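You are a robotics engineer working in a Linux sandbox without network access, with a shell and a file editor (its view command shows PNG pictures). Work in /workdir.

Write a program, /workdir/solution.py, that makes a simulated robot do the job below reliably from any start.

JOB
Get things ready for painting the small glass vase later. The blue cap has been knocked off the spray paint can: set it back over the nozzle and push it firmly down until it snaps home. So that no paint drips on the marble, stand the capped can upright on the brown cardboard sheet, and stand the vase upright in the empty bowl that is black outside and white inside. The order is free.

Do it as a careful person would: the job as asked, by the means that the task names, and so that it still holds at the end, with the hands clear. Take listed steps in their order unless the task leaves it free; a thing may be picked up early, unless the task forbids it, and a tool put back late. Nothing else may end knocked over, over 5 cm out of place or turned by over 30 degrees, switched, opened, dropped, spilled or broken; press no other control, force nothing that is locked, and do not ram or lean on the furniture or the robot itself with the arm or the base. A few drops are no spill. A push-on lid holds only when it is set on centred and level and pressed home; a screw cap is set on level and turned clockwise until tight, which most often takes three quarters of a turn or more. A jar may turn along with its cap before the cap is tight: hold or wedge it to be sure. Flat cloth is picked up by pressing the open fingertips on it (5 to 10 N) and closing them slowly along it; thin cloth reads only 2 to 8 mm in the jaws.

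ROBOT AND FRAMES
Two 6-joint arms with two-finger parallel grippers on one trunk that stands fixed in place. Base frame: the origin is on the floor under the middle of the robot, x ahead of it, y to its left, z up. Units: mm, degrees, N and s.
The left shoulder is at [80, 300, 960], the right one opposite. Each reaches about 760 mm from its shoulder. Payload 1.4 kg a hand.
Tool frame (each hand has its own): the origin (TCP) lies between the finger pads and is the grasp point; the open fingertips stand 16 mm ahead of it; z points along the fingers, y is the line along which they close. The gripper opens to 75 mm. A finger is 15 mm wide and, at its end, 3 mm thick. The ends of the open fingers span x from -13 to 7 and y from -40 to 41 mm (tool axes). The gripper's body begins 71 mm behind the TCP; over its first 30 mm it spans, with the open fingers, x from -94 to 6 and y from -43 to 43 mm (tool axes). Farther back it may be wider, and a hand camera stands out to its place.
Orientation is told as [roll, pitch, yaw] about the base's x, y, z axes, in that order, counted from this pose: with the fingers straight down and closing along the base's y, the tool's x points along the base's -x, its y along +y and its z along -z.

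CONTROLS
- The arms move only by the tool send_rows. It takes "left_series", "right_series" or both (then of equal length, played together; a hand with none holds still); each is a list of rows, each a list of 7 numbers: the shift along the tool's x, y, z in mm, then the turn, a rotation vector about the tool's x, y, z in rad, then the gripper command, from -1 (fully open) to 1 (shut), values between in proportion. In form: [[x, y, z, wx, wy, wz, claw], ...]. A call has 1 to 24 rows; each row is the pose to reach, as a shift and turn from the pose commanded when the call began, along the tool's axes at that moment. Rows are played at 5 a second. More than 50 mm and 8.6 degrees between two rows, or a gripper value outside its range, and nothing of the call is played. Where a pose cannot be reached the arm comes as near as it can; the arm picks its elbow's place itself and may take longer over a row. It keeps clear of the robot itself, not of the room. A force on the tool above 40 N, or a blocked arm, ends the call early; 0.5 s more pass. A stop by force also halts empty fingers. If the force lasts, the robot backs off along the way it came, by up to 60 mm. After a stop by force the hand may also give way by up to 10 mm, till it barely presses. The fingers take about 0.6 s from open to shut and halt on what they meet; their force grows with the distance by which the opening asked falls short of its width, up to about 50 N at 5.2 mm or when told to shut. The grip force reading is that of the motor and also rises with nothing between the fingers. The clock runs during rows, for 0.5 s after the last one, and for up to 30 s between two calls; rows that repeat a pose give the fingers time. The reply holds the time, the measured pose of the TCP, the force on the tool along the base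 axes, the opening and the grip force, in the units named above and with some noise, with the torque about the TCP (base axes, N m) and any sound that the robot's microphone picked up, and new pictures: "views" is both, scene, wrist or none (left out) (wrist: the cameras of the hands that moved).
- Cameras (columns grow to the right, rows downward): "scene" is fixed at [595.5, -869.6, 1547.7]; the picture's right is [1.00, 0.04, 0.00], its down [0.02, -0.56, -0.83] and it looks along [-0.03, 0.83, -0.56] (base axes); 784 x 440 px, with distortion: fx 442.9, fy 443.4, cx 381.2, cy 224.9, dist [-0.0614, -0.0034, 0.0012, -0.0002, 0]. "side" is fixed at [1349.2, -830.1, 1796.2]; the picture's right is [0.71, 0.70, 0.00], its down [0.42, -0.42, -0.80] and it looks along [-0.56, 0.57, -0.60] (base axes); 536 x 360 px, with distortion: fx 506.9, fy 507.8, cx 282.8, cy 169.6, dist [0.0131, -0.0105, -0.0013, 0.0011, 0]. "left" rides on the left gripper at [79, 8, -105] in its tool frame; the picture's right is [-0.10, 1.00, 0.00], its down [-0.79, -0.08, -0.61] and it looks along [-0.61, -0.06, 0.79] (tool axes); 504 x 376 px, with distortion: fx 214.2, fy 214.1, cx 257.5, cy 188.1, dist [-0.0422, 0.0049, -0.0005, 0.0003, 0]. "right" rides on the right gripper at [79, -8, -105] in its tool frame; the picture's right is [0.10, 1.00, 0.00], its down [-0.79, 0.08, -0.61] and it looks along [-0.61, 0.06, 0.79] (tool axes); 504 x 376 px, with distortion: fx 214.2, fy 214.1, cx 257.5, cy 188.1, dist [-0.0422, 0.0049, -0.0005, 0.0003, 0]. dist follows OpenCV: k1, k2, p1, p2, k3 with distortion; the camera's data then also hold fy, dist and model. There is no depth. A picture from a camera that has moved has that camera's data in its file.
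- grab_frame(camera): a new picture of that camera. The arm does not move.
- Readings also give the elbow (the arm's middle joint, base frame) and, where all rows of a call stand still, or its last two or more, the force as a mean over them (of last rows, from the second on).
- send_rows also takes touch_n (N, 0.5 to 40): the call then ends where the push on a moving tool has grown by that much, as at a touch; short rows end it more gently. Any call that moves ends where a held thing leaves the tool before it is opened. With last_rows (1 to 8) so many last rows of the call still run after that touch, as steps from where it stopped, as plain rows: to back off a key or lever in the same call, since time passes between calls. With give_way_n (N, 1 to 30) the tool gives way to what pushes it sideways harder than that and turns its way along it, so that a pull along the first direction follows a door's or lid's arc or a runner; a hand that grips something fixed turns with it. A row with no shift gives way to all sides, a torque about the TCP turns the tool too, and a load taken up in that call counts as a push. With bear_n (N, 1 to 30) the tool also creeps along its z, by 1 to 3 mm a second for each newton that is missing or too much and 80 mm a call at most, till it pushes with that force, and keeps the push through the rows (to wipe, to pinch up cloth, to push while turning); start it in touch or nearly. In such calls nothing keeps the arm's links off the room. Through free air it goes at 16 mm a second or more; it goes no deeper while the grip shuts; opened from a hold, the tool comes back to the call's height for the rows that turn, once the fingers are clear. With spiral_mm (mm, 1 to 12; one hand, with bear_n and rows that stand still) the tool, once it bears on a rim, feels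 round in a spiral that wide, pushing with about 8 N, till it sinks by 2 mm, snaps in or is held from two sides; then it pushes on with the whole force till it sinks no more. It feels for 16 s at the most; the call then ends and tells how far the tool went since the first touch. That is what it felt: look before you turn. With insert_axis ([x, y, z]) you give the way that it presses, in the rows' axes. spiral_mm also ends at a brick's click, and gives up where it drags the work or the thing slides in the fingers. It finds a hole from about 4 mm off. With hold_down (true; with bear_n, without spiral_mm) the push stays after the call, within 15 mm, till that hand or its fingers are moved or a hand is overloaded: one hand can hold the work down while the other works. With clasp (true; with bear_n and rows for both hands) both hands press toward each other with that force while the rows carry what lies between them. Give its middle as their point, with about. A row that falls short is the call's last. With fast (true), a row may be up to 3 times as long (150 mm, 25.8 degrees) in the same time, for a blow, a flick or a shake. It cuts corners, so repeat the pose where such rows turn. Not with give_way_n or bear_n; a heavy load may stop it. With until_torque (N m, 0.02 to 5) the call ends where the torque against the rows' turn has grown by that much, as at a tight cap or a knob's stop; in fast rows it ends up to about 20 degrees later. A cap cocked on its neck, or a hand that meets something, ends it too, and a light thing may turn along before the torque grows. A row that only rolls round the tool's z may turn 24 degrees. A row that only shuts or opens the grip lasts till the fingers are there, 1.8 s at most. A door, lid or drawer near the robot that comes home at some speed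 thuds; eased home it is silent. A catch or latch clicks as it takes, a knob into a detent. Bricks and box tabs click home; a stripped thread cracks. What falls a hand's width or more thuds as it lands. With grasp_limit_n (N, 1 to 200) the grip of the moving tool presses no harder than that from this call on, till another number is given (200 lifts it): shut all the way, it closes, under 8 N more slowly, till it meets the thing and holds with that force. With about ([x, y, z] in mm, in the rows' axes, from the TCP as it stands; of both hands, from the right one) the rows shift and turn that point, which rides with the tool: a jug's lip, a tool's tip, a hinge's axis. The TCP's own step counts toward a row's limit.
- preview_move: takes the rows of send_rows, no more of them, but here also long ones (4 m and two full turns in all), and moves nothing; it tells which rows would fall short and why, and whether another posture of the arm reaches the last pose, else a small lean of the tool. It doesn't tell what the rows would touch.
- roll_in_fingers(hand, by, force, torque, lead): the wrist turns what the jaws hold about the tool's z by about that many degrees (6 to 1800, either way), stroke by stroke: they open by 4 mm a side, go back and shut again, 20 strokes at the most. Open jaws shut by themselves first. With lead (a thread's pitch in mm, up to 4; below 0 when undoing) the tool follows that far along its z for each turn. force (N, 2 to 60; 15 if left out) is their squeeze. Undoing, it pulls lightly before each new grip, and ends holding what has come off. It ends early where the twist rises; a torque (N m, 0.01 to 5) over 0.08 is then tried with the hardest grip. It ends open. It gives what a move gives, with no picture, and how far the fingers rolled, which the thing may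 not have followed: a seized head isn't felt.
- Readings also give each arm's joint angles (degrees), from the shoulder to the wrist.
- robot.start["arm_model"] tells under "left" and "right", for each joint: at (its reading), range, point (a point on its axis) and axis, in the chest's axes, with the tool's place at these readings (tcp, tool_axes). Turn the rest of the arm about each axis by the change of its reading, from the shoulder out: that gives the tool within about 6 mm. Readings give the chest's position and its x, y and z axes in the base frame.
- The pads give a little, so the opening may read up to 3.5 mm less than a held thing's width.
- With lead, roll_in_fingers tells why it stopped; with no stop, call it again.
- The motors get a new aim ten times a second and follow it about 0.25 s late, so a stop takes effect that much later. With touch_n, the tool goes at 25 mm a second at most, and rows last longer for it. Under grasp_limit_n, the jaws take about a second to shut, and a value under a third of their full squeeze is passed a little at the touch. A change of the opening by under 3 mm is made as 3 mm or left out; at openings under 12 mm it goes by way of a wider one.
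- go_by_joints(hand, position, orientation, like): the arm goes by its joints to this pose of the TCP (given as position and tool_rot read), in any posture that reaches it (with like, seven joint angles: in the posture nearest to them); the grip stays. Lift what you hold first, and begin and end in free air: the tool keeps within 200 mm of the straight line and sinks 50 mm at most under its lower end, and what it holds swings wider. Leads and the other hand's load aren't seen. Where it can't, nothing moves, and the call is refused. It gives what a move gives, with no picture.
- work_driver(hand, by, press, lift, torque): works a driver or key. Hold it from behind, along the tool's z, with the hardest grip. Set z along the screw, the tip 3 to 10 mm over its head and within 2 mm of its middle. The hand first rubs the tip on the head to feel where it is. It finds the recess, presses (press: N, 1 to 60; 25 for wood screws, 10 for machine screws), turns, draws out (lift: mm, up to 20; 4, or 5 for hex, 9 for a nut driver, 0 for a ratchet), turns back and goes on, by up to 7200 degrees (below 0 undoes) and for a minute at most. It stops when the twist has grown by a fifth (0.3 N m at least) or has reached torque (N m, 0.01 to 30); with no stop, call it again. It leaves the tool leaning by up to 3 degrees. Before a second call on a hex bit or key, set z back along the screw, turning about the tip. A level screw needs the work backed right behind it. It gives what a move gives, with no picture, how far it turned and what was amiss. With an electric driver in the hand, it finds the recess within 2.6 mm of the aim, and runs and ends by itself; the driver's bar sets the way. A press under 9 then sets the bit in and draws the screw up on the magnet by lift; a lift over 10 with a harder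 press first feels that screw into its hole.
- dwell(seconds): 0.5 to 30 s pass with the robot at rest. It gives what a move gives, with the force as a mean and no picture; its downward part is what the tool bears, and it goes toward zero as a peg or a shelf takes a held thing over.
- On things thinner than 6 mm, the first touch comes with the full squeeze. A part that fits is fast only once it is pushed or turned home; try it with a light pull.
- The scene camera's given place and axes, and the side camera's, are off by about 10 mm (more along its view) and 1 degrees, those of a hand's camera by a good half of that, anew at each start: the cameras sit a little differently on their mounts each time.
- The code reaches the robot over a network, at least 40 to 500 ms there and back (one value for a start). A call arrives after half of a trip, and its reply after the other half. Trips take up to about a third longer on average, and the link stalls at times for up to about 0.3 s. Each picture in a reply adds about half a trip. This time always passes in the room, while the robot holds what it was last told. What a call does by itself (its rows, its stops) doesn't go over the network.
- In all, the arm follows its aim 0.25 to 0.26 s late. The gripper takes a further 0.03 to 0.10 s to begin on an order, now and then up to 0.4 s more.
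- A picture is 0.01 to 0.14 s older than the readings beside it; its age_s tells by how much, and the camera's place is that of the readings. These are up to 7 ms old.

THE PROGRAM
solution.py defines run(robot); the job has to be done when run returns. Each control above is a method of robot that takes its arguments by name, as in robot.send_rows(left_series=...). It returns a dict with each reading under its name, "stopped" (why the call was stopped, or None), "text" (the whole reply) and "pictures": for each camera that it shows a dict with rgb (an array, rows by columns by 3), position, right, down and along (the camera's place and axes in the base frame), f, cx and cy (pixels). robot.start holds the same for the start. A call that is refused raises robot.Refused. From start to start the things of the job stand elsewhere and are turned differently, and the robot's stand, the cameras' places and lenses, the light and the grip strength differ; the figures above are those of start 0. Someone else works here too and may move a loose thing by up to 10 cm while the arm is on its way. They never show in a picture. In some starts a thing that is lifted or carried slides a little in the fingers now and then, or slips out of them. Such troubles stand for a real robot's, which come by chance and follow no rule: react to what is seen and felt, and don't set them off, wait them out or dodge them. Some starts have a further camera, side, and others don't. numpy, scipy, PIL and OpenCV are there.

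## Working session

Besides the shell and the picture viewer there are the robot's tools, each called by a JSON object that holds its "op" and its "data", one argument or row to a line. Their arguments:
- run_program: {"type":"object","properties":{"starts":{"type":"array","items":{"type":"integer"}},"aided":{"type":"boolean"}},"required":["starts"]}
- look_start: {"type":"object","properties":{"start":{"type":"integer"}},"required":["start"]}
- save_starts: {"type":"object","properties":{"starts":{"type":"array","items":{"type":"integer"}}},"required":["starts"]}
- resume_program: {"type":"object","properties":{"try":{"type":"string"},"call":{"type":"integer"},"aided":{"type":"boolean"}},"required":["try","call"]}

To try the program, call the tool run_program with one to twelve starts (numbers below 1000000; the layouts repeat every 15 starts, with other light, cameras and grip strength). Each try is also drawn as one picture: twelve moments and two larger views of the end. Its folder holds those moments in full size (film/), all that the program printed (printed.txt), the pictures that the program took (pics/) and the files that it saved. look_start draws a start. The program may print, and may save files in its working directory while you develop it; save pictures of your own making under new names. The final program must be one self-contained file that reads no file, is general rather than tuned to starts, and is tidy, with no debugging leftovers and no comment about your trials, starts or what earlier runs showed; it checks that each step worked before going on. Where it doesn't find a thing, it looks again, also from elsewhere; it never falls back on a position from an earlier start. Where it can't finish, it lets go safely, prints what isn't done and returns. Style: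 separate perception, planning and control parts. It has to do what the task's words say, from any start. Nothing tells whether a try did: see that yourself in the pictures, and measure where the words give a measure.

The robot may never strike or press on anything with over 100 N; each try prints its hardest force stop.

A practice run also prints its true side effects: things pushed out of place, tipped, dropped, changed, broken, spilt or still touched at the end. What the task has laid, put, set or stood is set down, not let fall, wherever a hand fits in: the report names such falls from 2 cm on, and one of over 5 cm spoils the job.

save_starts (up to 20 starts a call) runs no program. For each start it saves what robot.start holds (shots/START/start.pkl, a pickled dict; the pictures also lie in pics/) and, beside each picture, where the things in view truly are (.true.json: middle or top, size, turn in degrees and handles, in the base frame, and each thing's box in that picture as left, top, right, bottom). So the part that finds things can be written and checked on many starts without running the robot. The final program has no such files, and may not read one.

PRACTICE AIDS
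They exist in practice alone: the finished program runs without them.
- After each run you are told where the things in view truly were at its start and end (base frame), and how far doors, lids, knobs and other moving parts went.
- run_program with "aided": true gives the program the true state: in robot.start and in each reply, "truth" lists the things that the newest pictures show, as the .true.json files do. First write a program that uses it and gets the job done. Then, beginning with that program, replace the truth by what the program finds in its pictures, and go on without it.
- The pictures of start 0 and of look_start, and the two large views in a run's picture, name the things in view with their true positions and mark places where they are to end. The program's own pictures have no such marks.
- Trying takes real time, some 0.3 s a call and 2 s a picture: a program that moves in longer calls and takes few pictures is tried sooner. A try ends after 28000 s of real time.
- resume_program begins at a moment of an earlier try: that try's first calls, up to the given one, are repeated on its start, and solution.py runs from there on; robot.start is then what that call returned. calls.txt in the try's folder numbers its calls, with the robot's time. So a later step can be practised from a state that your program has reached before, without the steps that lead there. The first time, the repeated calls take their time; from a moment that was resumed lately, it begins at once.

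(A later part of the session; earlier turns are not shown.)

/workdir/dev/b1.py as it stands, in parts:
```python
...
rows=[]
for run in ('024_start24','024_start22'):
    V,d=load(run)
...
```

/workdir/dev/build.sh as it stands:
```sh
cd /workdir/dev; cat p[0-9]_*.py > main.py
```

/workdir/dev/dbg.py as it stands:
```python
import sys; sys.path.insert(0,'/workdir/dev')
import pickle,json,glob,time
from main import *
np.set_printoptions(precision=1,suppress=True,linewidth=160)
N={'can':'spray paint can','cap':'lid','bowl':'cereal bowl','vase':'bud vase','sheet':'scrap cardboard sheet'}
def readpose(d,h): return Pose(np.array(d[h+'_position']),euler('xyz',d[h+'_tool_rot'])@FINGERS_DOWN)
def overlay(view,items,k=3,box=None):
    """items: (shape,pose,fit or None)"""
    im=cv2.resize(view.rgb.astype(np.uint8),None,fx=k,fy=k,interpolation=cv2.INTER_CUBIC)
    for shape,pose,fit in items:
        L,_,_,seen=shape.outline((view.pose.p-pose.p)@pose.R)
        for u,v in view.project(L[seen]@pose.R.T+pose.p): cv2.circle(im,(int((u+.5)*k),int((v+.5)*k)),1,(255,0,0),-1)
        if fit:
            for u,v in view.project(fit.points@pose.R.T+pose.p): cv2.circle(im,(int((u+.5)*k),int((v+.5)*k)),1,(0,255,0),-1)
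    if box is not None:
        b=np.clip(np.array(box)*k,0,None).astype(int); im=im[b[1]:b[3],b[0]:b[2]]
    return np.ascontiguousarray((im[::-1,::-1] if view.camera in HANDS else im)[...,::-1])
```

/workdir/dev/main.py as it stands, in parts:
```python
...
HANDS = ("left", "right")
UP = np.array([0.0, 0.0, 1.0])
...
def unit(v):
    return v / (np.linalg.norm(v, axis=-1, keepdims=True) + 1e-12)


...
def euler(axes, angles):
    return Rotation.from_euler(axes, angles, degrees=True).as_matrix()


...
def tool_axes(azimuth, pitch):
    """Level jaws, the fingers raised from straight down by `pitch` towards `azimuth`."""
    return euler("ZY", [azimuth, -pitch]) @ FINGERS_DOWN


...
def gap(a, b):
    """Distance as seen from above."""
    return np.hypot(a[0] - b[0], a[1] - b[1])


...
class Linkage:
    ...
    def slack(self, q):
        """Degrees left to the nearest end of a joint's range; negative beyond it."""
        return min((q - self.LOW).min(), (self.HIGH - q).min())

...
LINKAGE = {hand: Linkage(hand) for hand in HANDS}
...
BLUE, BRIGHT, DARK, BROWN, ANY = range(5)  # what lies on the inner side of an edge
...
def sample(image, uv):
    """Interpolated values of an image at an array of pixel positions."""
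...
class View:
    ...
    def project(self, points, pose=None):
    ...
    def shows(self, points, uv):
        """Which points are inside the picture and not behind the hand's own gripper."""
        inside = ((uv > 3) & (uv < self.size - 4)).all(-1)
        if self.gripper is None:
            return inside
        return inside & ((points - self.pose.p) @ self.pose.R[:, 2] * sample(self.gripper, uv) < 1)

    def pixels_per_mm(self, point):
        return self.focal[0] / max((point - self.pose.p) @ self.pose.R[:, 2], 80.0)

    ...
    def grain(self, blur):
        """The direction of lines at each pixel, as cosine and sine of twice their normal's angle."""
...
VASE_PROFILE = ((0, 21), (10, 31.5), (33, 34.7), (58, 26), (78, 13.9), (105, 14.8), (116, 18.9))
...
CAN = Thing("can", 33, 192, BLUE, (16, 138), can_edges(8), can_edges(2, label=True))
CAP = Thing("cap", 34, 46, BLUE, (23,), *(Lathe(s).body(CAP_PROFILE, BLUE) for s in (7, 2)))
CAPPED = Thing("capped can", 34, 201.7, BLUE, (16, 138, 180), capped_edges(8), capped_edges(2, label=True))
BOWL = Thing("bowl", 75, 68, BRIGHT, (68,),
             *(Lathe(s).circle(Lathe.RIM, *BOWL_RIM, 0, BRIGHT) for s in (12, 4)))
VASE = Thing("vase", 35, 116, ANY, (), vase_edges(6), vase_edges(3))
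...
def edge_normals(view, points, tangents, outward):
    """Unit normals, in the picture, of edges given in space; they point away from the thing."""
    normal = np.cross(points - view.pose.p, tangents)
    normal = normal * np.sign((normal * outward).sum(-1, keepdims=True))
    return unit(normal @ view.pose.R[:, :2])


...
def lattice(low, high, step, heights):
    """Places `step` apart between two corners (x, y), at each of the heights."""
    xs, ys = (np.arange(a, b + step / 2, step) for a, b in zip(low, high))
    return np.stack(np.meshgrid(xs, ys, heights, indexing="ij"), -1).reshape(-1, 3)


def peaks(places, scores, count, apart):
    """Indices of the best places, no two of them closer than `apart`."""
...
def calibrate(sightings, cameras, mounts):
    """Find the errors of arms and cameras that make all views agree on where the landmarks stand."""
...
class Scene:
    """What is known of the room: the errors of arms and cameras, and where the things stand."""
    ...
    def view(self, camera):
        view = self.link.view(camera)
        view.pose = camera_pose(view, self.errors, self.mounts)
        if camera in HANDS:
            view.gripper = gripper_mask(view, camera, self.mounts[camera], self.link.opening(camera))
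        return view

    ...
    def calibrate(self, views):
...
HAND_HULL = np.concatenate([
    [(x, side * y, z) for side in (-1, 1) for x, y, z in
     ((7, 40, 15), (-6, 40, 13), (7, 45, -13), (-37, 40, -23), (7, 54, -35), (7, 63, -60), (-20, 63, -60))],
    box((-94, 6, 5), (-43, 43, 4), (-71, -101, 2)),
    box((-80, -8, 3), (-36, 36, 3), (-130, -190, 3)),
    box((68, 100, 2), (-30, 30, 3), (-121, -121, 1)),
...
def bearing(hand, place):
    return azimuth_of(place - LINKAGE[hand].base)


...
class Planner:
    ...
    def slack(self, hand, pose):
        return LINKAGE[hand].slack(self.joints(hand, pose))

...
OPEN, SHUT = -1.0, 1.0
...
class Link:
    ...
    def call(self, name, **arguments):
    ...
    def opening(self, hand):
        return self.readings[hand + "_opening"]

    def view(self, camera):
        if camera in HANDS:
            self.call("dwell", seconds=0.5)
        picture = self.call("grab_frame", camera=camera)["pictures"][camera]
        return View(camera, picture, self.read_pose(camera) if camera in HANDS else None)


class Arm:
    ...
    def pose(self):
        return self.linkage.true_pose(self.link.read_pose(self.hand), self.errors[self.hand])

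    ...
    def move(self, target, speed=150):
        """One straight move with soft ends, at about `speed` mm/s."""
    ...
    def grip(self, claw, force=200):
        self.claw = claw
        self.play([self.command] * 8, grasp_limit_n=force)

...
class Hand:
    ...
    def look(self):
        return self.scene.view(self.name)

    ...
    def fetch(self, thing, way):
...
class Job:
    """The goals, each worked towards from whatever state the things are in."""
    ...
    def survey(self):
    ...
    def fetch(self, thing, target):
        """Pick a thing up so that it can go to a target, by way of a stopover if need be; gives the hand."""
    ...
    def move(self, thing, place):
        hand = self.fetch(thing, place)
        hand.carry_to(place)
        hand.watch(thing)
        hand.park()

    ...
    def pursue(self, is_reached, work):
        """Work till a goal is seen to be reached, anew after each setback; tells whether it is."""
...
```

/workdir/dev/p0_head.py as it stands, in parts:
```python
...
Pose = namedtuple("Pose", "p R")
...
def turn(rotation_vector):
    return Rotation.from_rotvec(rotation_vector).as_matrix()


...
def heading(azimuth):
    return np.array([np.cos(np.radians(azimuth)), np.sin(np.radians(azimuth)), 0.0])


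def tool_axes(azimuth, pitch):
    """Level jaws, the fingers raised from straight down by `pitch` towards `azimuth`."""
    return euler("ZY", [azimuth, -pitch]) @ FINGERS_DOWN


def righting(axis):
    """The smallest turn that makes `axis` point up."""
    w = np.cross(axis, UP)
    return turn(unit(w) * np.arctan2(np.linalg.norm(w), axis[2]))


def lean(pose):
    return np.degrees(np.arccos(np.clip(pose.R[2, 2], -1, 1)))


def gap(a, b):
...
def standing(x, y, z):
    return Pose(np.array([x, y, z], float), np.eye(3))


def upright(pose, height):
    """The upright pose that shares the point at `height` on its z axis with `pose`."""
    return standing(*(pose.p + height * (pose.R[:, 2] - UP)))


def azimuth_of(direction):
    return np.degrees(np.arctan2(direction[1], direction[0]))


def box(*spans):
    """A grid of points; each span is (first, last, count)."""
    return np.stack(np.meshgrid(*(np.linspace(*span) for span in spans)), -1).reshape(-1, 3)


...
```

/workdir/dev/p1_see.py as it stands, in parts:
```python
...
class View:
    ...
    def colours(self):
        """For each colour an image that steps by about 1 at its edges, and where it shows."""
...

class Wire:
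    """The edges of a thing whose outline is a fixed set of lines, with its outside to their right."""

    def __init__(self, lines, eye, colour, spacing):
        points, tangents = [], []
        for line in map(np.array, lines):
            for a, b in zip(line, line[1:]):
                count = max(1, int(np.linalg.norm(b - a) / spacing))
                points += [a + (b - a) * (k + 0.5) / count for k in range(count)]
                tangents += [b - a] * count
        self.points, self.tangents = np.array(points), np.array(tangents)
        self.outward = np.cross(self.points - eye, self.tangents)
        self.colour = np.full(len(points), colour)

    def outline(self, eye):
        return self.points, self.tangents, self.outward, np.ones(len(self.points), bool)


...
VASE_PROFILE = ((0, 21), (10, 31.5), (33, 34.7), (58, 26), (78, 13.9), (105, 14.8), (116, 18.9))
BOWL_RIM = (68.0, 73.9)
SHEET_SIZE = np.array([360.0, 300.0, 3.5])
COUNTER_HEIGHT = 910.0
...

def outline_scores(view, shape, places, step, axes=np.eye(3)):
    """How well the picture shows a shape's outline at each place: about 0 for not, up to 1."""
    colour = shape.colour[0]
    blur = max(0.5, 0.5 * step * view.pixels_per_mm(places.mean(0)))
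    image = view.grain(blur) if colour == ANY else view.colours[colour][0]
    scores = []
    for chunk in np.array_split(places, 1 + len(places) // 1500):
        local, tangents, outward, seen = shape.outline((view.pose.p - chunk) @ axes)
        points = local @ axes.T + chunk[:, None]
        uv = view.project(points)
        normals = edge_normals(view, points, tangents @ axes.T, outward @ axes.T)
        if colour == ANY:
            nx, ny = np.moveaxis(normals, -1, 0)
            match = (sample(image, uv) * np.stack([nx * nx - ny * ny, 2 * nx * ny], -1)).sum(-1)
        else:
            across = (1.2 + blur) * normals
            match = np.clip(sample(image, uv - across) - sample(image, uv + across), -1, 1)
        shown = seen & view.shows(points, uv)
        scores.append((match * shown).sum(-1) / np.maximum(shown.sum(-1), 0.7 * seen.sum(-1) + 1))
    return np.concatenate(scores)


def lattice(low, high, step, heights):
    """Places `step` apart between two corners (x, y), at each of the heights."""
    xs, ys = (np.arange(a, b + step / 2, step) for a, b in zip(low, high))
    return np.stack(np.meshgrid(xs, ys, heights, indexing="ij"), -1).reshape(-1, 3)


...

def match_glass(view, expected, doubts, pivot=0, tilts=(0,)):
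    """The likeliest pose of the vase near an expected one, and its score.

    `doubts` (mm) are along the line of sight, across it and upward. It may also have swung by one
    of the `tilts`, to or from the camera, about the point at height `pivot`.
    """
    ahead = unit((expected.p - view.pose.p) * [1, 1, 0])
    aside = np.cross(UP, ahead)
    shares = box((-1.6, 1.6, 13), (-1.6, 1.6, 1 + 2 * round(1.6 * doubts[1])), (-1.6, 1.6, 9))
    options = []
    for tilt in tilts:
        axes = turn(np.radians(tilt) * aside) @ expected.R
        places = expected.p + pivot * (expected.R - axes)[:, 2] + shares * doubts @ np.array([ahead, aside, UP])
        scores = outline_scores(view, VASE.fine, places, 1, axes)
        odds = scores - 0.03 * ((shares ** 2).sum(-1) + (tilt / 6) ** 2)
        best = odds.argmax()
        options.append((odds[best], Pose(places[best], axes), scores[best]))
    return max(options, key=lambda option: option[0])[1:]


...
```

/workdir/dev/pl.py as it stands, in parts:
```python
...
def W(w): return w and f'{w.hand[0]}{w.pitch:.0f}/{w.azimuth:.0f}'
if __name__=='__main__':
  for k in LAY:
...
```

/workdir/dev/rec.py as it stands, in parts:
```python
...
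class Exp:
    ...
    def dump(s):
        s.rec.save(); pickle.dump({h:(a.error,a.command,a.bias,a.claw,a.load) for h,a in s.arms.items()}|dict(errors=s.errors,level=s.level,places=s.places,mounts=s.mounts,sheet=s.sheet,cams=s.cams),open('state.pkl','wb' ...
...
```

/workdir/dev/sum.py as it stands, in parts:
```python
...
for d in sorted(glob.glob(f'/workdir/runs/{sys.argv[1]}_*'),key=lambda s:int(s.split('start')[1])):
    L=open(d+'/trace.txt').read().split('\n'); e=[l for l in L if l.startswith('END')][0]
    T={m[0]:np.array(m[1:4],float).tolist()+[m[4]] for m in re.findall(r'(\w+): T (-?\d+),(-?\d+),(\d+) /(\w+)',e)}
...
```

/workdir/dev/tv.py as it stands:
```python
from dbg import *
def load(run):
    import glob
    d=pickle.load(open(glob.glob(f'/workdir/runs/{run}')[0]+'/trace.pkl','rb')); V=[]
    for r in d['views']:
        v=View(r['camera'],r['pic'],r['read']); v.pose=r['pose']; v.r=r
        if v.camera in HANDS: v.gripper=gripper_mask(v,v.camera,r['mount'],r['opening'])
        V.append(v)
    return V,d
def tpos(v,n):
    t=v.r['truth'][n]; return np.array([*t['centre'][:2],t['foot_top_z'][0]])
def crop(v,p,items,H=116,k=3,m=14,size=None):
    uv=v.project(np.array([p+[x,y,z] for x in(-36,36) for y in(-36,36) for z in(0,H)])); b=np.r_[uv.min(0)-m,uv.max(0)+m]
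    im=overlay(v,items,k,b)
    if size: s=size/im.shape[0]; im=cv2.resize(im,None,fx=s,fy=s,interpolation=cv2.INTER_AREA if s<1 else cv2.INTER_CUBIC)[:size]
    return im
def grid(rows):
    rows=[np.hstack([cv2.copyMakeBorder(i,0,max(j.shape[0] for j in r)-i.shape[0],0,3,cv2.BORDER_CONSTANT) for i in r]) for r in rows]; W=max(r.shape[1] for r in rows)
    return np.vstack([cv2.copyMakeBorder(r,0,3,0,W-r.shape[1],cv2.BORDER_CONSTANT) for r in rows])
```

View /workdir/dev/b1.png

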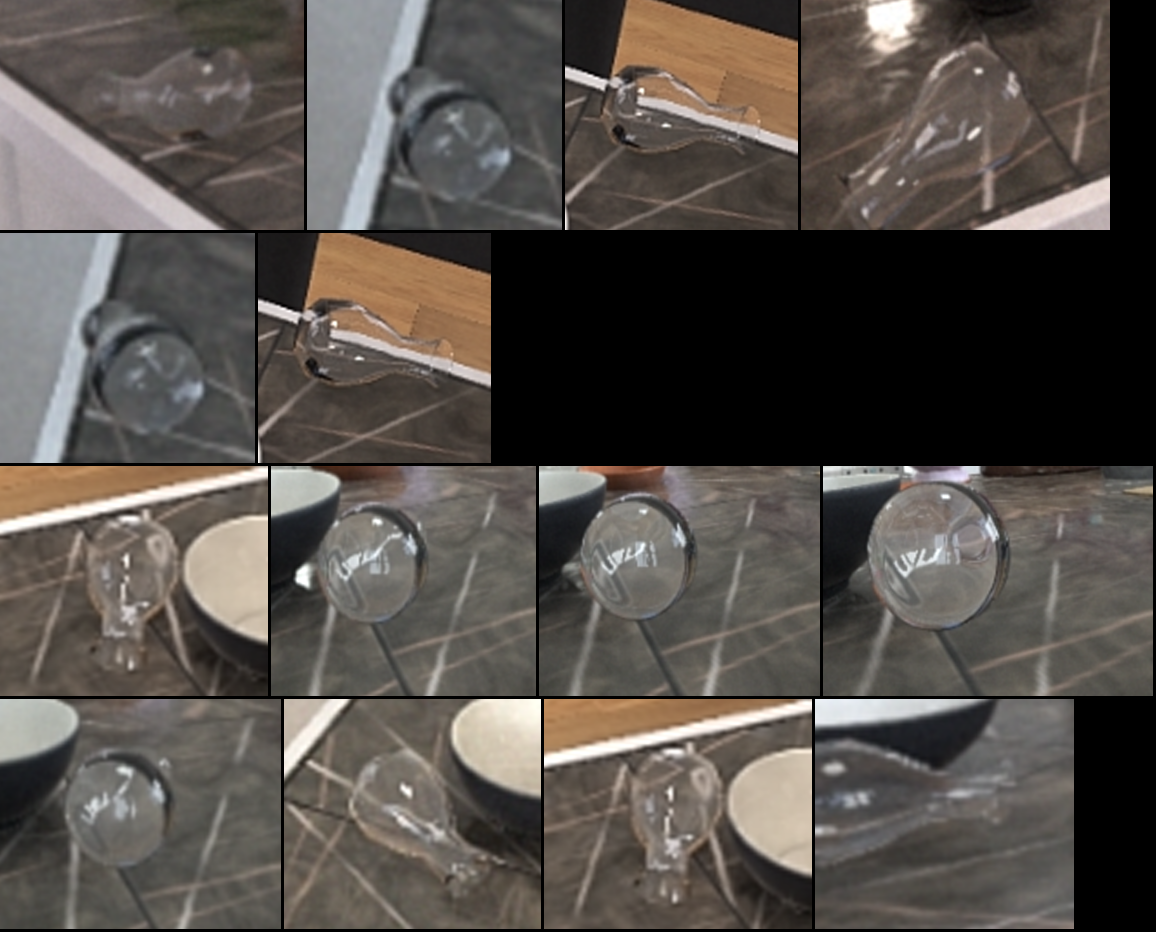

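```bash
cd /workdir/dev; mkdir -p old2; cp p[0-9]_*.py trace.py old2/; ls ../runs | sed 's/_start/ /' | awk '{a[$1]=a[$1]" "$2} END{for(k in a)print k,a[k]}' | sort; cat > g1.py <<'E'
from tv import *
import main as M
BELLY=np.array([0,0,30.]); BELLY_R=35.5; BELLY_H=33.
class Ball:
    def __init__(s,r,n):
        s.r,s.a,s.colour=r,np.arange(n)[:,None]*2*np.pi/n,np.full(n,ANY)
    def outline(s,eye):
        d=np.linalg.norm(eye,axis=-1,keepdims=True)[...,None,:]; to=eye[...,None,:]/d
        u=unit(np.cross(UP,to)); w=np.cross(to,u)
        ring=u*np.cos(s.a)+w*np.sin(s.a); k=np.minimum(s.r/d,1)
        out=k*to+np.sqrt(1-k*k)*ring
        return s.r*out,np.cross(to,ring),out,np.ones(out.shape[:-1],bool)
def scores(view,shape,places,step,axes=np.eye(3)):
    colour = shape.colour[0]
    blur = max(0.5, 0.5 * step * view.pixels_per_mm(places.mean(0)))
    image = view.grain(blur)
    axes=np.broadcast_to(axes,(len(places),3,3))
    out = []
    for i in range(0,len(places),1500):
        p,R=places[i:i+1500,None],axes[i:i+1500]
        local, tangents, outward, seen = shape.outline(((view.pose.p - p) @ R)[:,0])
        Rt=R.transpose(0,2,1)
        points = local @ Rt + p
        uv = view.project(points)
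        normals = edge_normals(view, points, tangents @ Rt, outward @ Rt)
        nx, ny = np.moveaxis(normals, -1, 0)
        match = (sample(image, uv) * np.stack([nx * nx - ny * ny, 2 * nx * ny], -1)).sum(-1)
        shown = seen & view.shows(points, uv)
        out.append((match * shown).sum(-1) / np.maximum(shown.sum(-1), 0.7 * seen.sum(-1) + 1))
    return np.concatenate(out)
def total(views,shape,places,step,axes=np.eye(3)): return sum(scores(v,shape,places,step,axes) for v in views)/len(views)
BALL=Ball(BELLY_R,24)
def bellies(views,level,others,low=Scene.AREA[0],high=Scene.AREA[1]):
    places=lattice(low,high,5,[level+BELLY_H])
    for thing, place in others.items():
        places = places[gap(places.T, place) > thing.radius + 20]
    s=total(views,BALL,places,6)
    b=peaks(places,s,12,20); return places[b],s[b]
if __name__=='__main__':
  import glob,os
  for run in sorted(glob.glob('/workdir/runs/02[234]_*')):
    if not os.path.exists(run+'/trace.pkl'): continue
    V,d=load(run.split('/')[-1])
    n=6+len({v.camera for v in V}-set(HANDS))
    sets=[V[:n]]
    if run.endswith('024_start24'): sets.append(V[-n:])
    if run.endswith('024_start22'): sets.append(V[-n:])
    for S in sets:
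        if S is sets[0]:
            if len(V)<=n: continue
            r=V[n].r
            tl=open(run+'/trace.txt').read()
            # recalibrate
            sc=Scene.__new__(Scene); sc.errors={c:np.zeros(9 if c in HANDS else 6) for c in {v.camera for v in S}}; sc.mounts={v.camera:v.r['mount'] for v in S if v.camera in HANDS}; sc.calibrate(S)
            others=sc.others(VASE); level=sc.level
        else:
            r=S[-1].r; level=r['level']; others={t:r['poses'][t.name].p for t in (CAN,CAP,CAPPED,BOWL) if t.name in r['poses']}
        t0=time.time(); p,s=bellies(S,level,others)
        T=np.array(S[-1].r['truth']['vase']['centre']); dd=gap(p.T,T); k=dd.argmin()
        print(run[-11:],len(S),'rank',k,'d %.0f'%dd[k],(s[:5]*100).round(),'%.1fs'%(time.time()-t0))
        pickle.dump((S,level,{t.name:p for t,p in others.items()},T),open(f'cache/g_{run.split("/")[-1]}_{int(S is not sets[0])}.pkl','wb'))
E
time python3 g1.py
```

```text
002  0
003  10 2
005  12 13 14
006  2
007  2
008  2
009  2
010  4
011  4
012  4
013  4
014  4
015  4
016  0 1 11 13 3 7
017  0 1 11 5 7 8
018  1 7 8
019  1 5
020  5
021  5
022  5
023  5
024  15 16 17 18 19 20 21 22 23 24 25 26
025  100 101
024_start15 8 rank 0 d 2 [30. 20. 19. 19. 18.] 1.8s
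024_start16 8 rank 0 d 3 [43. 20. 18. 17. 17.] 1.7s
024_start17 8 rank 0 d 4 [31. 18. 18. 16. 16.] 1.6s
024_start18 8 rank 0 d 4 [33. 23. 22. 21. 20.] 1.6s
024_start19 8 rank 0 d 1 [37. 22. 22. 21. 20.] 1.6s
024_start20 8 rank 0 d 4 [39. 20. 18. 17. 17.] 1.7s
024_start21 8 rank 0 d 8 [36. 23. 19. 18. 18.] 1.8s
024_start22 8 rank 0 d 8 [28. 20. 20. 18. 15.] 1.6s
024_start22 8 rank 0 d 10 [43. 27. 26. 21. 15.] 1.6s
024_start23 8 rank 0 d 6 [40. 17. 17. 17. 16.] 1.6s
024_start24 8 rank 0 d 5 [32. 22. 20. 18. 17.] 1.7s
024_start24 8 rank 8 d 20 [27. 21. 16. 16. 16.] 1.7s
024_start25 8 rank 0 d 2 [36. 22. 19. 18. 17.] 1.5s
024_start26 8 rank 1 d 4 [23. 21. 21. 18. 18.] 1.4s
real	4m12.394s
user	4m33.264s
sys	0m4.673s
```

```bash
cd /workdir/dev; python3 - <<'E'
import re
s=open('p0_head.py').read()
s=s.replace('''    w = np.cross(axis, UP)
    return turn(unit(w) * np.arctan2(np.linalg.norm(w), axis[2]))
''','''    w = np.cross(axis, UP)
    return turn(unit(w) * np.arctan2(np.linalg.norm(w, axis=-1, keepdims=True), axis[..., 2:]))


def axes_along(axis):
    """Axes whose z is `axis`, for one direction or a stack of them."""
    return np.swapaxes(righting(axis), -1, -2)
''')
s=s.replace('''    return np.array([np.cos(np.radians(azimuth)), np.sin(np.radians(azimuth)), 0.0])
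''','''    return np.array([np.cos(np.radians(azimuth)), np.sin(np.radians(azimuth)), 0.0])


def leaning(angles, spacing):
    """Directions at each of the angles from the vertical, all round and about `spacing` degrees apart."""
    return np.array([np.cos(angle) * UP + np.sin(angle) * heading(azimuth) for angle in np.radians(angles)
                     for azimuth in np.linspace(0, 360, 1 + int(360 * np.sin(angle) / spacing), endpoint=False)])
''')
s=s.replace('''def upright(pose, height):
    """The upright pose that shares the point at `height` on its z axis with `pose`."""
    return standing(*(pose.p + height * (pose.R[:, 2] - UP)))
''','''def on_axis(pose, height):
    return pose.p + height * pose.R[..., 2]


def upright(pose, height):
    """The upright pose that shares the point at `height` on its z axis with `pose`."""
    return standing(*(on_axis(pose, height) - height * UP))
''')
s=s.replace('''    return np.stack(np.meshgrid(*(np.linspace(*span) for span in spans)), -1).reshape(-1, 3)''','''    return np.stack(np.meshgrid(*(np.linspace(*span) for span in spans)), -1).reshape(-1, len(spans))''')
open('p0_head.py','w').write(s)

s=open('p1_see.py').read()
s=s.replace('''class Wire:
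''','''class Ball:
    """The outline of a ball about the origin."""

    def __init__(self, radius, count, colour):
        self.radius, self.colour = radius, np.full(count, colour)
        self.angles = np.arange(count)[:, None] * 2 * np.pi / count

    def outline(self, eye):
        eye = eye[..., None, :]
        toward, level = unit(eye), unit(np.cross(UP, eye))
        ring = level * np.cos(self.angles) + np.cross(toward, level) * np.sin(self.angles)
        near = np.minimum(self.radius / np.linalg.norm(eye, axis=-1, keepdims=True), 1)
        outward = near * toward + np.sqrt(1 - near ** 2) * ring
        return self.radius * outward, np.cross(toward, ring), outward, np.ones(outward.shape[:-1], bool)


class Wire:
''')
s=s.replace('''BOWL_RIM = (68.0, 73.9)
''','''BELLY, BELLY_HEIGHT = Ball(35.5, 24, ANY), 33.0  # the belly's middle is that high however the vase rests
BOWL_RIM = (68.0, 73.9)
''')
a=s.index('def outline_scores'); b=s.index('def lattice')
s=s[:a]+'''def outline_scores(view, shape, places, step, axes=np.eye(3)):
    """How well the picture shows a shape's outline at each place: about 0 for not, up to 1."""
    colour = shape.colour[0]
    blur = max(0.5, 0.5 * step * view.pixels_per_mm(places.mean(0)))
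    image = view.grain(blur) if colour == ANY else view.colours[colour][0]
    axes = np.broadcast_to(axes, (len(places), 3, 3))
    scores = []
    for chunk in np.array_split(np.arange(len(places)), 1 + len(places) // 1500):
        origin, inverse = places[chunk, None], np.swapaxes(axes[chunk], 1, 2)
        local, tangents, outward, seen = shape.outline(((view.pose.p - origin) @ axes[chunk])[:, 0])
        points = local @ inverse + origin
        uv = view.project(points)
        normals = edge_normals(view, points, tangents @ inverse, outward @ inverse)
        if colour == ANY:
            nx, ny = np.moveaxis(normals, -1, 0)
            match = (sample(image, uv) * np.stack([nx * nx - ny * ny, 2 * nx * ny], -1)).sum(-1)
        else:
            across = (1.2 + blur) * normals
            match = np.clip(sample(image, uv - across) - sample(image, uv + across), -1, 1)
        shown = seen & view.shows(points, uv)
        scores.append((match * shown).sum(-1) / np.maximum(shown.sum(-1), 0.7 * seen.sum(-1) + 1))
    return np.concatenate(scores)


'''+s[b:]
s=s.replace('''def match_glass(''','''def glass_scores(views, shape, places, step, axes=np.eye(3)):
    return sum(outline_scores(view, shape, places, step, axes) for view in views) / len(views)


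def refine_glass(views, shape, guess, pivot, doubts, tilt):
    """The pose near a guess at which the views best show the vase, and its score.

    `doubts` (mm, along x, y and z) and `tilt` (degrees, about the height `pivot`) tell how good the guess is.
    """
    spread = np.r_[doubts, np.radians([tilt, tilt])]
    steps = box(*[(-1, 1, 3) if doubt else (0, 0, 1) for doubt in spread]) * (1, 1, 1, 0.02, 0.02)
    strayed = np.zeros(5)
    for step in (4, 4, 3, 2, 2, 1, 1):
        trials = strayed + step * steps
        axes = axes_along(unit(guess.R[:, 2] + trials[:, 3:] @ guess.R[:, :2].T))
        places = on_axis(guess, pivot) + trials[:, :3] - pivot * axes[..., 2]
        scores = glass_scores(views, shape, places, step, axes)
        best = np.argmax(scores - 0.02 * ((trials / (spread + 1e-9)) ** 2).sum(-1))
        strayed = trials[best]
    return Pose(places[best], axes[best]), scores[best]


def search_glass(views, shape, places):
    """The vase's likeliest pose, standing or not, with its belly over one of the places; and its score."""
    bellies = places + BELLY_HEIGHT * UP
    bellies = bellies[peaks(bellies, glass_scores(views, BELLY, bellies, 6), 10, 20) or [0]]
    options = []
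    for leans, tilt in (((0,), 0), ((40, 60, 80, 100), 15)):
        turns = axes_along(leaning(leans, 14))
        axes = np.tile(turns, (len(bellies), 1, 1))
        middles = np.repeat(bellies, len(turns), 0)
        feet = middles - BELLY_HEIGHT * axes[..., 2]
        for i in peaks(middles, glass_scores(views, VASE.coarse, feet, 6, axes), 3, 10) or [0]:
            pose, score = refine_glass(views, shape, Pose(feet[i], axes[i]), BELLY_HEIGHT, (15, 15, tilt / 4), tilt)
            options.append((score - 0.002 * tilt, pose, score))
    return max(options, key=lambda option: option[0])[1:], options


def match_glass(''')
open('p1_see.py','w').write(s)
E
sh build.sh; cat > g2.py <<'E'
from tv import *
import glob
rows=[]
for f in sorted(glob.glob('cache/g_*.pkl')):
    S,level,others,T=pickle.load(open(f,'rb'))
    places=lattice(*Scene.AREA,5,[level])
    for n,p in others.items(): places=places[gap(places.T,p)>{'bowl':95}.get(n,54)]
    t0=time.time(); (pose,score),opts=search_glass(S,VASE.fine,places)
    print(f[-15:-4],'lean %.0f az %.0f'%(lean(pose),azimuth_of(pose.R[:,2])),(on_axis(pose,58)-T).round(),'%.2f'%score,[round(o[2],2) for o in opts],[round(lean(o[1])) for o in opts[3:]],'%.0fs'%(time.time()-t0))
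    if f.endswith('_1.pkl'):
        row=[]
        for v in S:
            c=on_axis(pose,58)
            uv=v.project(np.array([c+[x,y,z] for x in(-60,60) for y in(-60,60) for z in(-30,40)])); b=np.r_[uv.min(0),uv.max(0)]
            if v.shows(c[None],v.project(c[None]))[0]:
                im=overlay(v,[(VASE.coarse,pose,None)],3,b); s=200/im.shape[0]; row.append(cv2.resize(im,None,fx=s,fy=s)[:200,:280])
        rows.append(row[:5])
cv2.imwrite('b1.png',grid(rows))
E
python3 g2.py 2>&1 | sed 's/np.float[0-9]*//g'
```

```text
4_start15_0 lean 0 az 0 [-1. -2. -2.] 0.47 [(0.47), (0.22), (0.13), (0.33), (0.3), (0.26)] [31, 75, 99] 17s
4_start16_0 lean 0 az 0 [0. 1. 1.] 0.56 [(0.56), (0.13), (0.45), (0.36), (0.29), (0.21)] [31, 86, 105] 18s
4_start17_0 lean 0 az 0 [-5. -2.  2.] 0.47 [(0.47), (0.15), (0.07), (0.28), (0.23), (0.22)] [39, 100, 101] 16s
4_start18_0 lean 0 az 0 [-2. -1. -2.] 0.46 [(0.46), (0.15), (0.15), (0.28), (0.25), (0.24)] [56, 56, 95] 19s
4_start19_0 lean 0 az 0 [-1.  1.  1.] 0.49 [(0.49), (0.15), (0.15), (0.37), (0.27), (0.22)] [41, 99, 102] 17s
4_start20_0 lean 0 az 0 [0. 2. 0.] 0.54 [(0.54), (0.12), (0.11), (0.36), (0.22), (0.27)] [79, 101, 73] 21s
4_start21_0 lean 0 az 0 [-6.  0. -3.] 0.44 [(0.44), (0.44), (0.12), (0.38), (0.26), (0.22)] [27, 55, 104] 15s
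4_start22_0 lean 0 az 0 [ 7. -6. -0.] 0.54 [(0.54), (0.06), (0.06), (0.35), (0.3), (0.29)] [29, 75, 76] 20s
4_start22_1 lean 104 az -31 [10. -3. -1.] 0.49 [(0.19), (0.15), (0.19), (0.49), (0.49), (0.39)] [104, 104, 102] 17s
4_start23_0 lean 0 az 0 [-7. -2.  2.] 0.49 [(0.49), (0.14), (0.12), (0.41), (0.21), (0.19)] [22, 101, 81] 16s
4_start24_0 lean 0 az 0 [ 1. -1. -1.] 0.55 [(0.55), (0.13), (0.13), (0.3), (0.24), (0.22)] [82, 96, 94] 16s
4_start24_1 lean 100 az 112 [ 3. -1. -1.] 0.32 [(0.14), (0.11), (0.08), (0.32), (0.26), (0.24)] [100, 94, 78] 18s
4_start25_0 lean 0 az 0 [ 2.  2. -0.] 0.50 [(0.5), (0.13), (0.11), (0.36), (0.25), (0.21)] [26, 56, 58] 20s
4_start26_0 lean 0 az 0 [-3.  3.  1.] 0.31 [(0.31), (0.11), (0.1), (0.24), (0.25), (0.22)] [87, 68, 62] 16s
```

View /workdir/dev/b1.png

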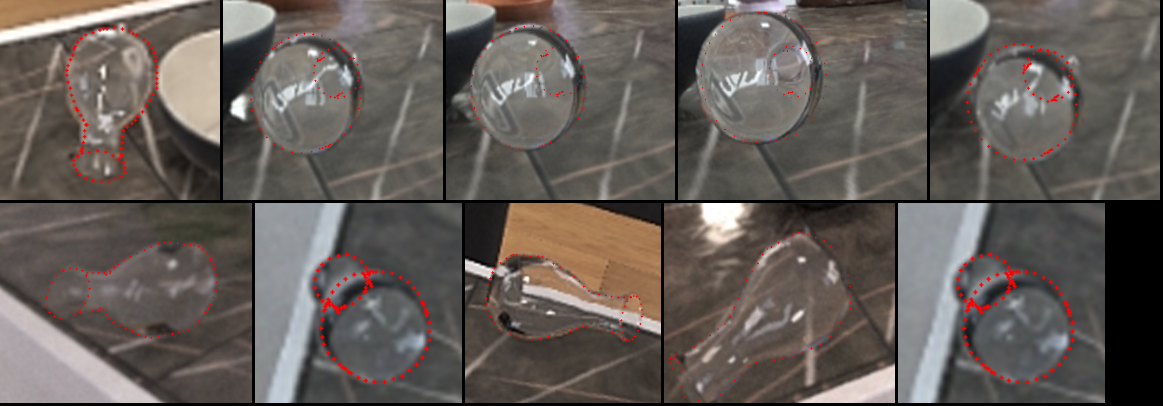

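```bash
cd /workdir/dev; cat > y1.py <<'E'
import sys; sys.path.insert(0,'/workdir/dev')
import importlib.util
spec=importlib.util.spec_from_file_location('tw','/workdir/dev/trace.py'); T=importlib.util.module_from_spec(spec); spec.loader.exec_module(T)
M=T.M
from main import *
def go(robot):
    job=M.Job(robot); job.survey(); sc=job.scene
    hand=job.hands['left']; arm=hand.arm
    def once(f):
        done=[]
        def work(): f(); done.append(1)
        return job.pursue(lambda:bool(done),work)
    once(lambda:job.fetch(VASE,sc.poses[BOWL].p+8*UP))
    def show(tag):
        job.link.call('dwell',seconds=1); sc.view('scene'); t=T.STATE['rec'].truth['bud vase']
        print(tag,'call',T.STATE['rec'].n,'tcp',arm.pose.p,'rel',np.array(t['centre'])-arm.pose.p,'tilt',t['tilt'],'o',job.link.opening('left'),job.link.readings['left_grip_force'])
    show('lifted'); p=arm.pose.p+10*UP; az=azimuth_of(arm.pose.R[:,2])
    for pitch in (35,75,35):
        arm.grip(SHUT,15); arm.move(Pose(p,tool_axes(az,pitch)),50); show(f'pitch {pitch}')
        for f in (8,5,3,2):
            arm.grip(SHUT,f); show(f' f {f}'); hand.look()
M.run=go
run=T.run
E
cp y1.py ../solution.py
```

```text
(no output)
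```

{"op": "run_program", "data": {
  "starts": [14],
  "aided": true
}}

```text
start 14: the program ran to its end; ended at 196 s after 127 calls; force stops 0; side effects: bud vase is still touched; picture: runs/026_start14/film.png
truly, at the start (base frame, mm): spray paint can middle [605.0, -62.0, 998.0], turned -27.0 degrees; spray card top [581.0, -315.0, 913.0], turned -179.0 degrees; bud vase middle [431.0, 201.0, 968.0], turned 1.0 degrees; cereal bowl middle [653.0, 143.0, 944.0], turned -81.0 degrees; scrap cardboard sheet middle [581.0, -315.0, 912.0], turned -179.0 degrees; lid middle [520.0, 30.0, 933.0], turned -90.0 degrees; top tool unit drawer middle [649.0, -517.0, 771.0], slid to 0.0 (shut 0.0, open 475.0); potting scoop middle [550.0, -650.0, 931.0], turned 0.0 degrees; spray button middle [605.0, -62.0, 1096.0], slid to -0.0 (shut 0.0, open 3.0); left pot cupboard door middle [452.0, 431.0, 484.0], turned to 0.0 degrees (shut 0.0, open 108.0)
truly, at the end (base frame, mm): spray paint can middle [605.0, -62.0, 998.0], turned -27.0 degrees; spray card top [581.0, -315.0, 913.0], turned -179.0 degrees; bud vase middle [434.0, 200.0, 1012.0], turned 2.0 degrees; cereal bowl middle [653.0, 143.0, 944.0], turned -81.0 degrees; lid middle [520.0, 30.0, 933.0], turned -90.0 degrees; spray button middle [605.0, -62.0, 1096.0], slid to -0.0 (shut 0.0, open 3.0); scrap cardboard sheet middle [581.0, -315.0, 912.0], turned -179.0 degrees; clay plant pot middle [780.0, 450.0, 969.0], turned -90.0 degrees
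truly, parts that move: top tool unit drawer slides from 0 (shut) to 475 (open) mm: 0 at the start, 0 to 0 on the way, 0 at the end; spray button slides from 0 (shut) to 3 (open) mm: -0 at the start, -0 to -0 on the way, -0 at the end; left pot cupboard door turns from 0 (shut) to 108 (open) degrees: 0 at the start, 0 to 0 on the way, 0 at the end
lifted call 55 tcp [ 437.1  200.2 1036.5] rel [ -5.1  -0.2 -37.5] tilt 1 o 37.8 9.1
pitch 35 call 59 tcp [ 437.7  199.9 1048.3] rel [ -9.7   5.1 -35.3] tilt 18 o 37.7 8.7
 f 8 call 62 tcp [ 437.8  199.8 1048.5] rel [ -9.8   5.2 -35.5] tilt 17 o 37.7 9.2
 f 5 call 67 tcp [ 438.   199.6 1048.7] rel [-10.    4.4 -35.7] tilt 17 o 37.7 9.3
 f 3 call 72 tcp [ 437.6  199.7 1048.8] rel [ -3.6  -0.7 -36.8] tilt 9 o 38.0 5.4
 f 2 call 77 tcp [ 437.8  199.5 1049.1] rel [ -2.8  -0.5 -37.1] tilt 9 o 38.0 5.8
pitch 75 call 83 tcp [ 437.7  199.9 1050.8] rel [ 12.3 -13.9 -33.8] tilt 26 o 37.6 14.5
 f 8 call 86 tcp [ 437.8  199.9 1050.7] rel [  6.2  -8.9 -36.7] tilt 18 o 37.6 11.1
 f 5 call 91 tcp [ 437.7  200.1 1050.6] rel [  0.3  -4.1 -38.6] tilt 10 o 37.8 6.4
 f 3 call 96 tcp [ 437.7  200.1 1050.7] rel [  0.3  -4.1 -37.7] tilt 10 o 37.8 6.1
 f 2 call 101 tcp [ 437.7  200.1 1050.8] rel [  0.3  -4.1 -37.8] tilt 10 o 37.8 6.4
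pitch 35 call 107 tcp [ 438.1  199.9 1048.6] rel [-17.1  10.1 -31.6] tilt 27 o 37.4 13.7
 f 8 call 110 tcp [ 438.   199.9 1049.2] rel [-10.    5.1 -35.2] tilt 18 o 37.6 11.1
 f 5 call 115 tcp [ 438.   199.8 1049.1] rel [ -4.    1.2 -37.1] tilt 10 o 37.8 6.5
 f 3 call 120 tcp [ 438.   199.6 1049. ] rel [ -4.    1.4 -37. ] tilt 10 o 37.8 6.7
 f 2 call 125 tcp [ 438.1  199.5 1049. ] rel [ -4.1   0.5 -37. ] tilt 10 o 37.8 6.1
```

```bash
cd /workdir/dev; cat > h1.py <<'E'
from dbg import *
PROF=np.array(VASE_PROFILE,float).T
def own(points,pose):
    l=(points-pose.p)@pose.R; r=np.hypot(l[:,0],l[:,1]); z=l[:,2]
    out=np.array([r-np.interp(z,*PROF),np.maximum(z-116,-z)])
    return (np.hypot(*out.clip(0))+out.max(0).clip(max=0)).min()
HULL=np.concatenate([HAND_HULL,[(7,0,-65),(7,20,-65),(7,-20,-65)]])
def lying(hand,r,rel):
    az=-20; c=LINKAGE[hand].base*[1,1,0]+r*heading(az)+(910+30)*UP
    ax=heading(az+rel)*np.cos(np.radians(10))-UP*np.sin(np.radians(10))
    return Pose(c-58*ax,axes_along(ax))
def best(hand,pose,height,short,maxskew):
    point,axis=on_axis(pose,height),pose.R[:,2]; L=LINKAGE[hand]; res=(-99,)
    for swing,pitch,roll in box((-90,90,13),(10,65,12),(-45,45,7)):
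        R=tool_axes(bearing(hand,point)+swing,pitch)@euler('z',roll)
        skew=abs(np.degrees(np.arcsin(R[:,1]@axis)))
        if skew>maxskew: continue
        g=Pose(point-short*R[:,2],R); s=L.slack(L.inverse(g))
        if s<0: continue
        pts=HULL@R.T+g.p; fl=pts[:,2]-910; tips=HULL[:,2]>-30
        m=min(1.5*s,own(pts[~tips],pose)-4,fl[~tips].min()-8,3*(fl[tips].min()-1),12)
        if m>0 and m-0.2*skew-0.05*abs(roll)>res[0]: res=(m-0.2*skew-0.05*abs(roll),swing,pitch,roll,skew)
    return res
for name,h,short,sk in(('lip',110,5,25),('belly',28,4,12)):
    print(name)
    for r in (450,500,550,580,610,640,670,700):
        print(r,*[('%3.0f s%3.0f p%2.0f r%3.0f k%2.0f|'%b if len(b)>1 else ' '*21+'|') for rel in (0,30,60,90,120,150,180) for b in [best('left',lying('left',r,rel),h,short,sk)]])
E
time python3 h1.py
```

```text
lip
450  12 s  0 p20 r  0 k 0|  11 s 30 p20 r  0 k 3|  11 s 60 p15 r  0 k 5|  10 s 75 p30 r  0 k 8|  11 s-60 p10 r  0 k 6|  11 s-30 p35 r  0 k 4|  12 s  0 p45 r  0 k 0|
500  12 s  0 p30 r  0 k 0|  11 s 30 p30 r  0 k 3|  10 s 45 p30 r  0 k10|   9 s 60 p20 r-15 k11|  11 s-60 p25 r  0 k 5|  11 s-30 p10 r  0 k 3|  12 s  0 p25 r  0 k 0|
550   1 s-15 p40 r  0 k15|   4 s 15 p35 r-15 k 2|   2 s 30 p35 r-15 k14|   0 s 60 p40 r-15 k14|  11 s-60 p45 r  0 k 5|  11 s-30 p30 r  0 k 3|  12 s  0 p45 r  0 k 0|
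580                      |  -1 s 15 p45 r-15 k 4|   0 s 30 p40 r-15 k16|                      |  11 s-60 p50 r  0 k 5|  11 s-30 p30 r  0 k 3|  12 s  0 p25 r  0 k 0|
610                      |                      |                      |                      |   8 s-45 p45 r  0 k19|  11 s-30 p35 r  0 k 3|  12 s  0 p30 r  0 k 0|
640                      |                      |                      |                      |  -1 s-45 p50 r 15 k 7|  12 s-30 p45 r  0 k 2|  12 s  0 p45 r  0 k 0|
670                      |                      |                      |                      |  -4 s-30 p50 r 15 k21|  12 s-30 p50 r  0 k 2|  12 s  0 p45 r  0 k 0|
700                      |                      |                      |                      |                      |   1 s-15 p50 r  0 k17|  12 s  0 p50 r  0 k 0|
belly
450  12 s  0 p10 r  0 k 0|  12 s 30 p10 r  0 k 2|  11 s 60 p25 r  0 k 3|  11 s-75 p50 r 15 k 1|  11 s-60 p25 r  0 k 3|  12 s-30 p50 r  0 k 2|  12 s  0 p15 r  0 k 0|
500  12 s  0 p15 r  0 k 0|  12 s 30 p15 r  0 k 2|  11 s 60 p40 r  0 k 3|  11 s-75 p50 r 15 k 0|  11 s-60 p40 r  0 k 3|  12 s-30 p25 r  0 k 2|  12 s  0 p25 r  0 k 0|
550  12 s  0 p25 r  0 k 0|  12 s 30 p25 r  0 k 2|  11 s 60 p45 r  0 k 3|  10 s-60 p40 r 30 k 0|  11 s-60 p55 r  0 k 3|  12 s-30 p40 r  0 k 1|  12 s  0 p40 r  0 k 0|
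580  12 s  0 p30 r  0 k 0|  12 s 30 p35 r  0 k 2|  11 s 60 p55 r  0 k 3|  10 s-60 p50 r 30 k 2|  11 s-45 p50 r 15 k 1|  12 s-30 p50 r  0 k 1|  12 s  0 p45 r  0 k 0|
610  12 s  0 p35 r  0 k 0|  12 s 30 p40 r  0 k 1|  10 s 45 p45 r-30 k 1|   6 s-45 p45 r 45 k 1|  10 s-30 p45 r 30 k 1|  12 s-30 p55 r  0 k 1|  12 s  0 p50 r  0 k 0|
640  12 s  0 p45 r  0 k 0|  12 s 30 p50 r  0 k 1|   9 s 45 p55 r-30 k 3|  -1 s-45 p55 r 45 k 4|   9 s-30 p55 r 30 k 4|   9 s-15 p55 r 15 k 3|  12 s  0 p55 r  0 k 0|
670  12 s  0 p50 r  0 k 0|  12 s 30 p55 r  0 k 1|   2 s 30 p50 r-45 k 5|                      |  -1 s-15 p55 r 45 k 5|                      |   0 s  0 p60 r  0 k 0|
700  12 s  0 p55 r  0 k 0|   9 s 15 p55 r-30 k 2|                      |                      |                      |                      |                      |
real	0m9.198s
user	0m9.228s
sys	0m0.088s
```

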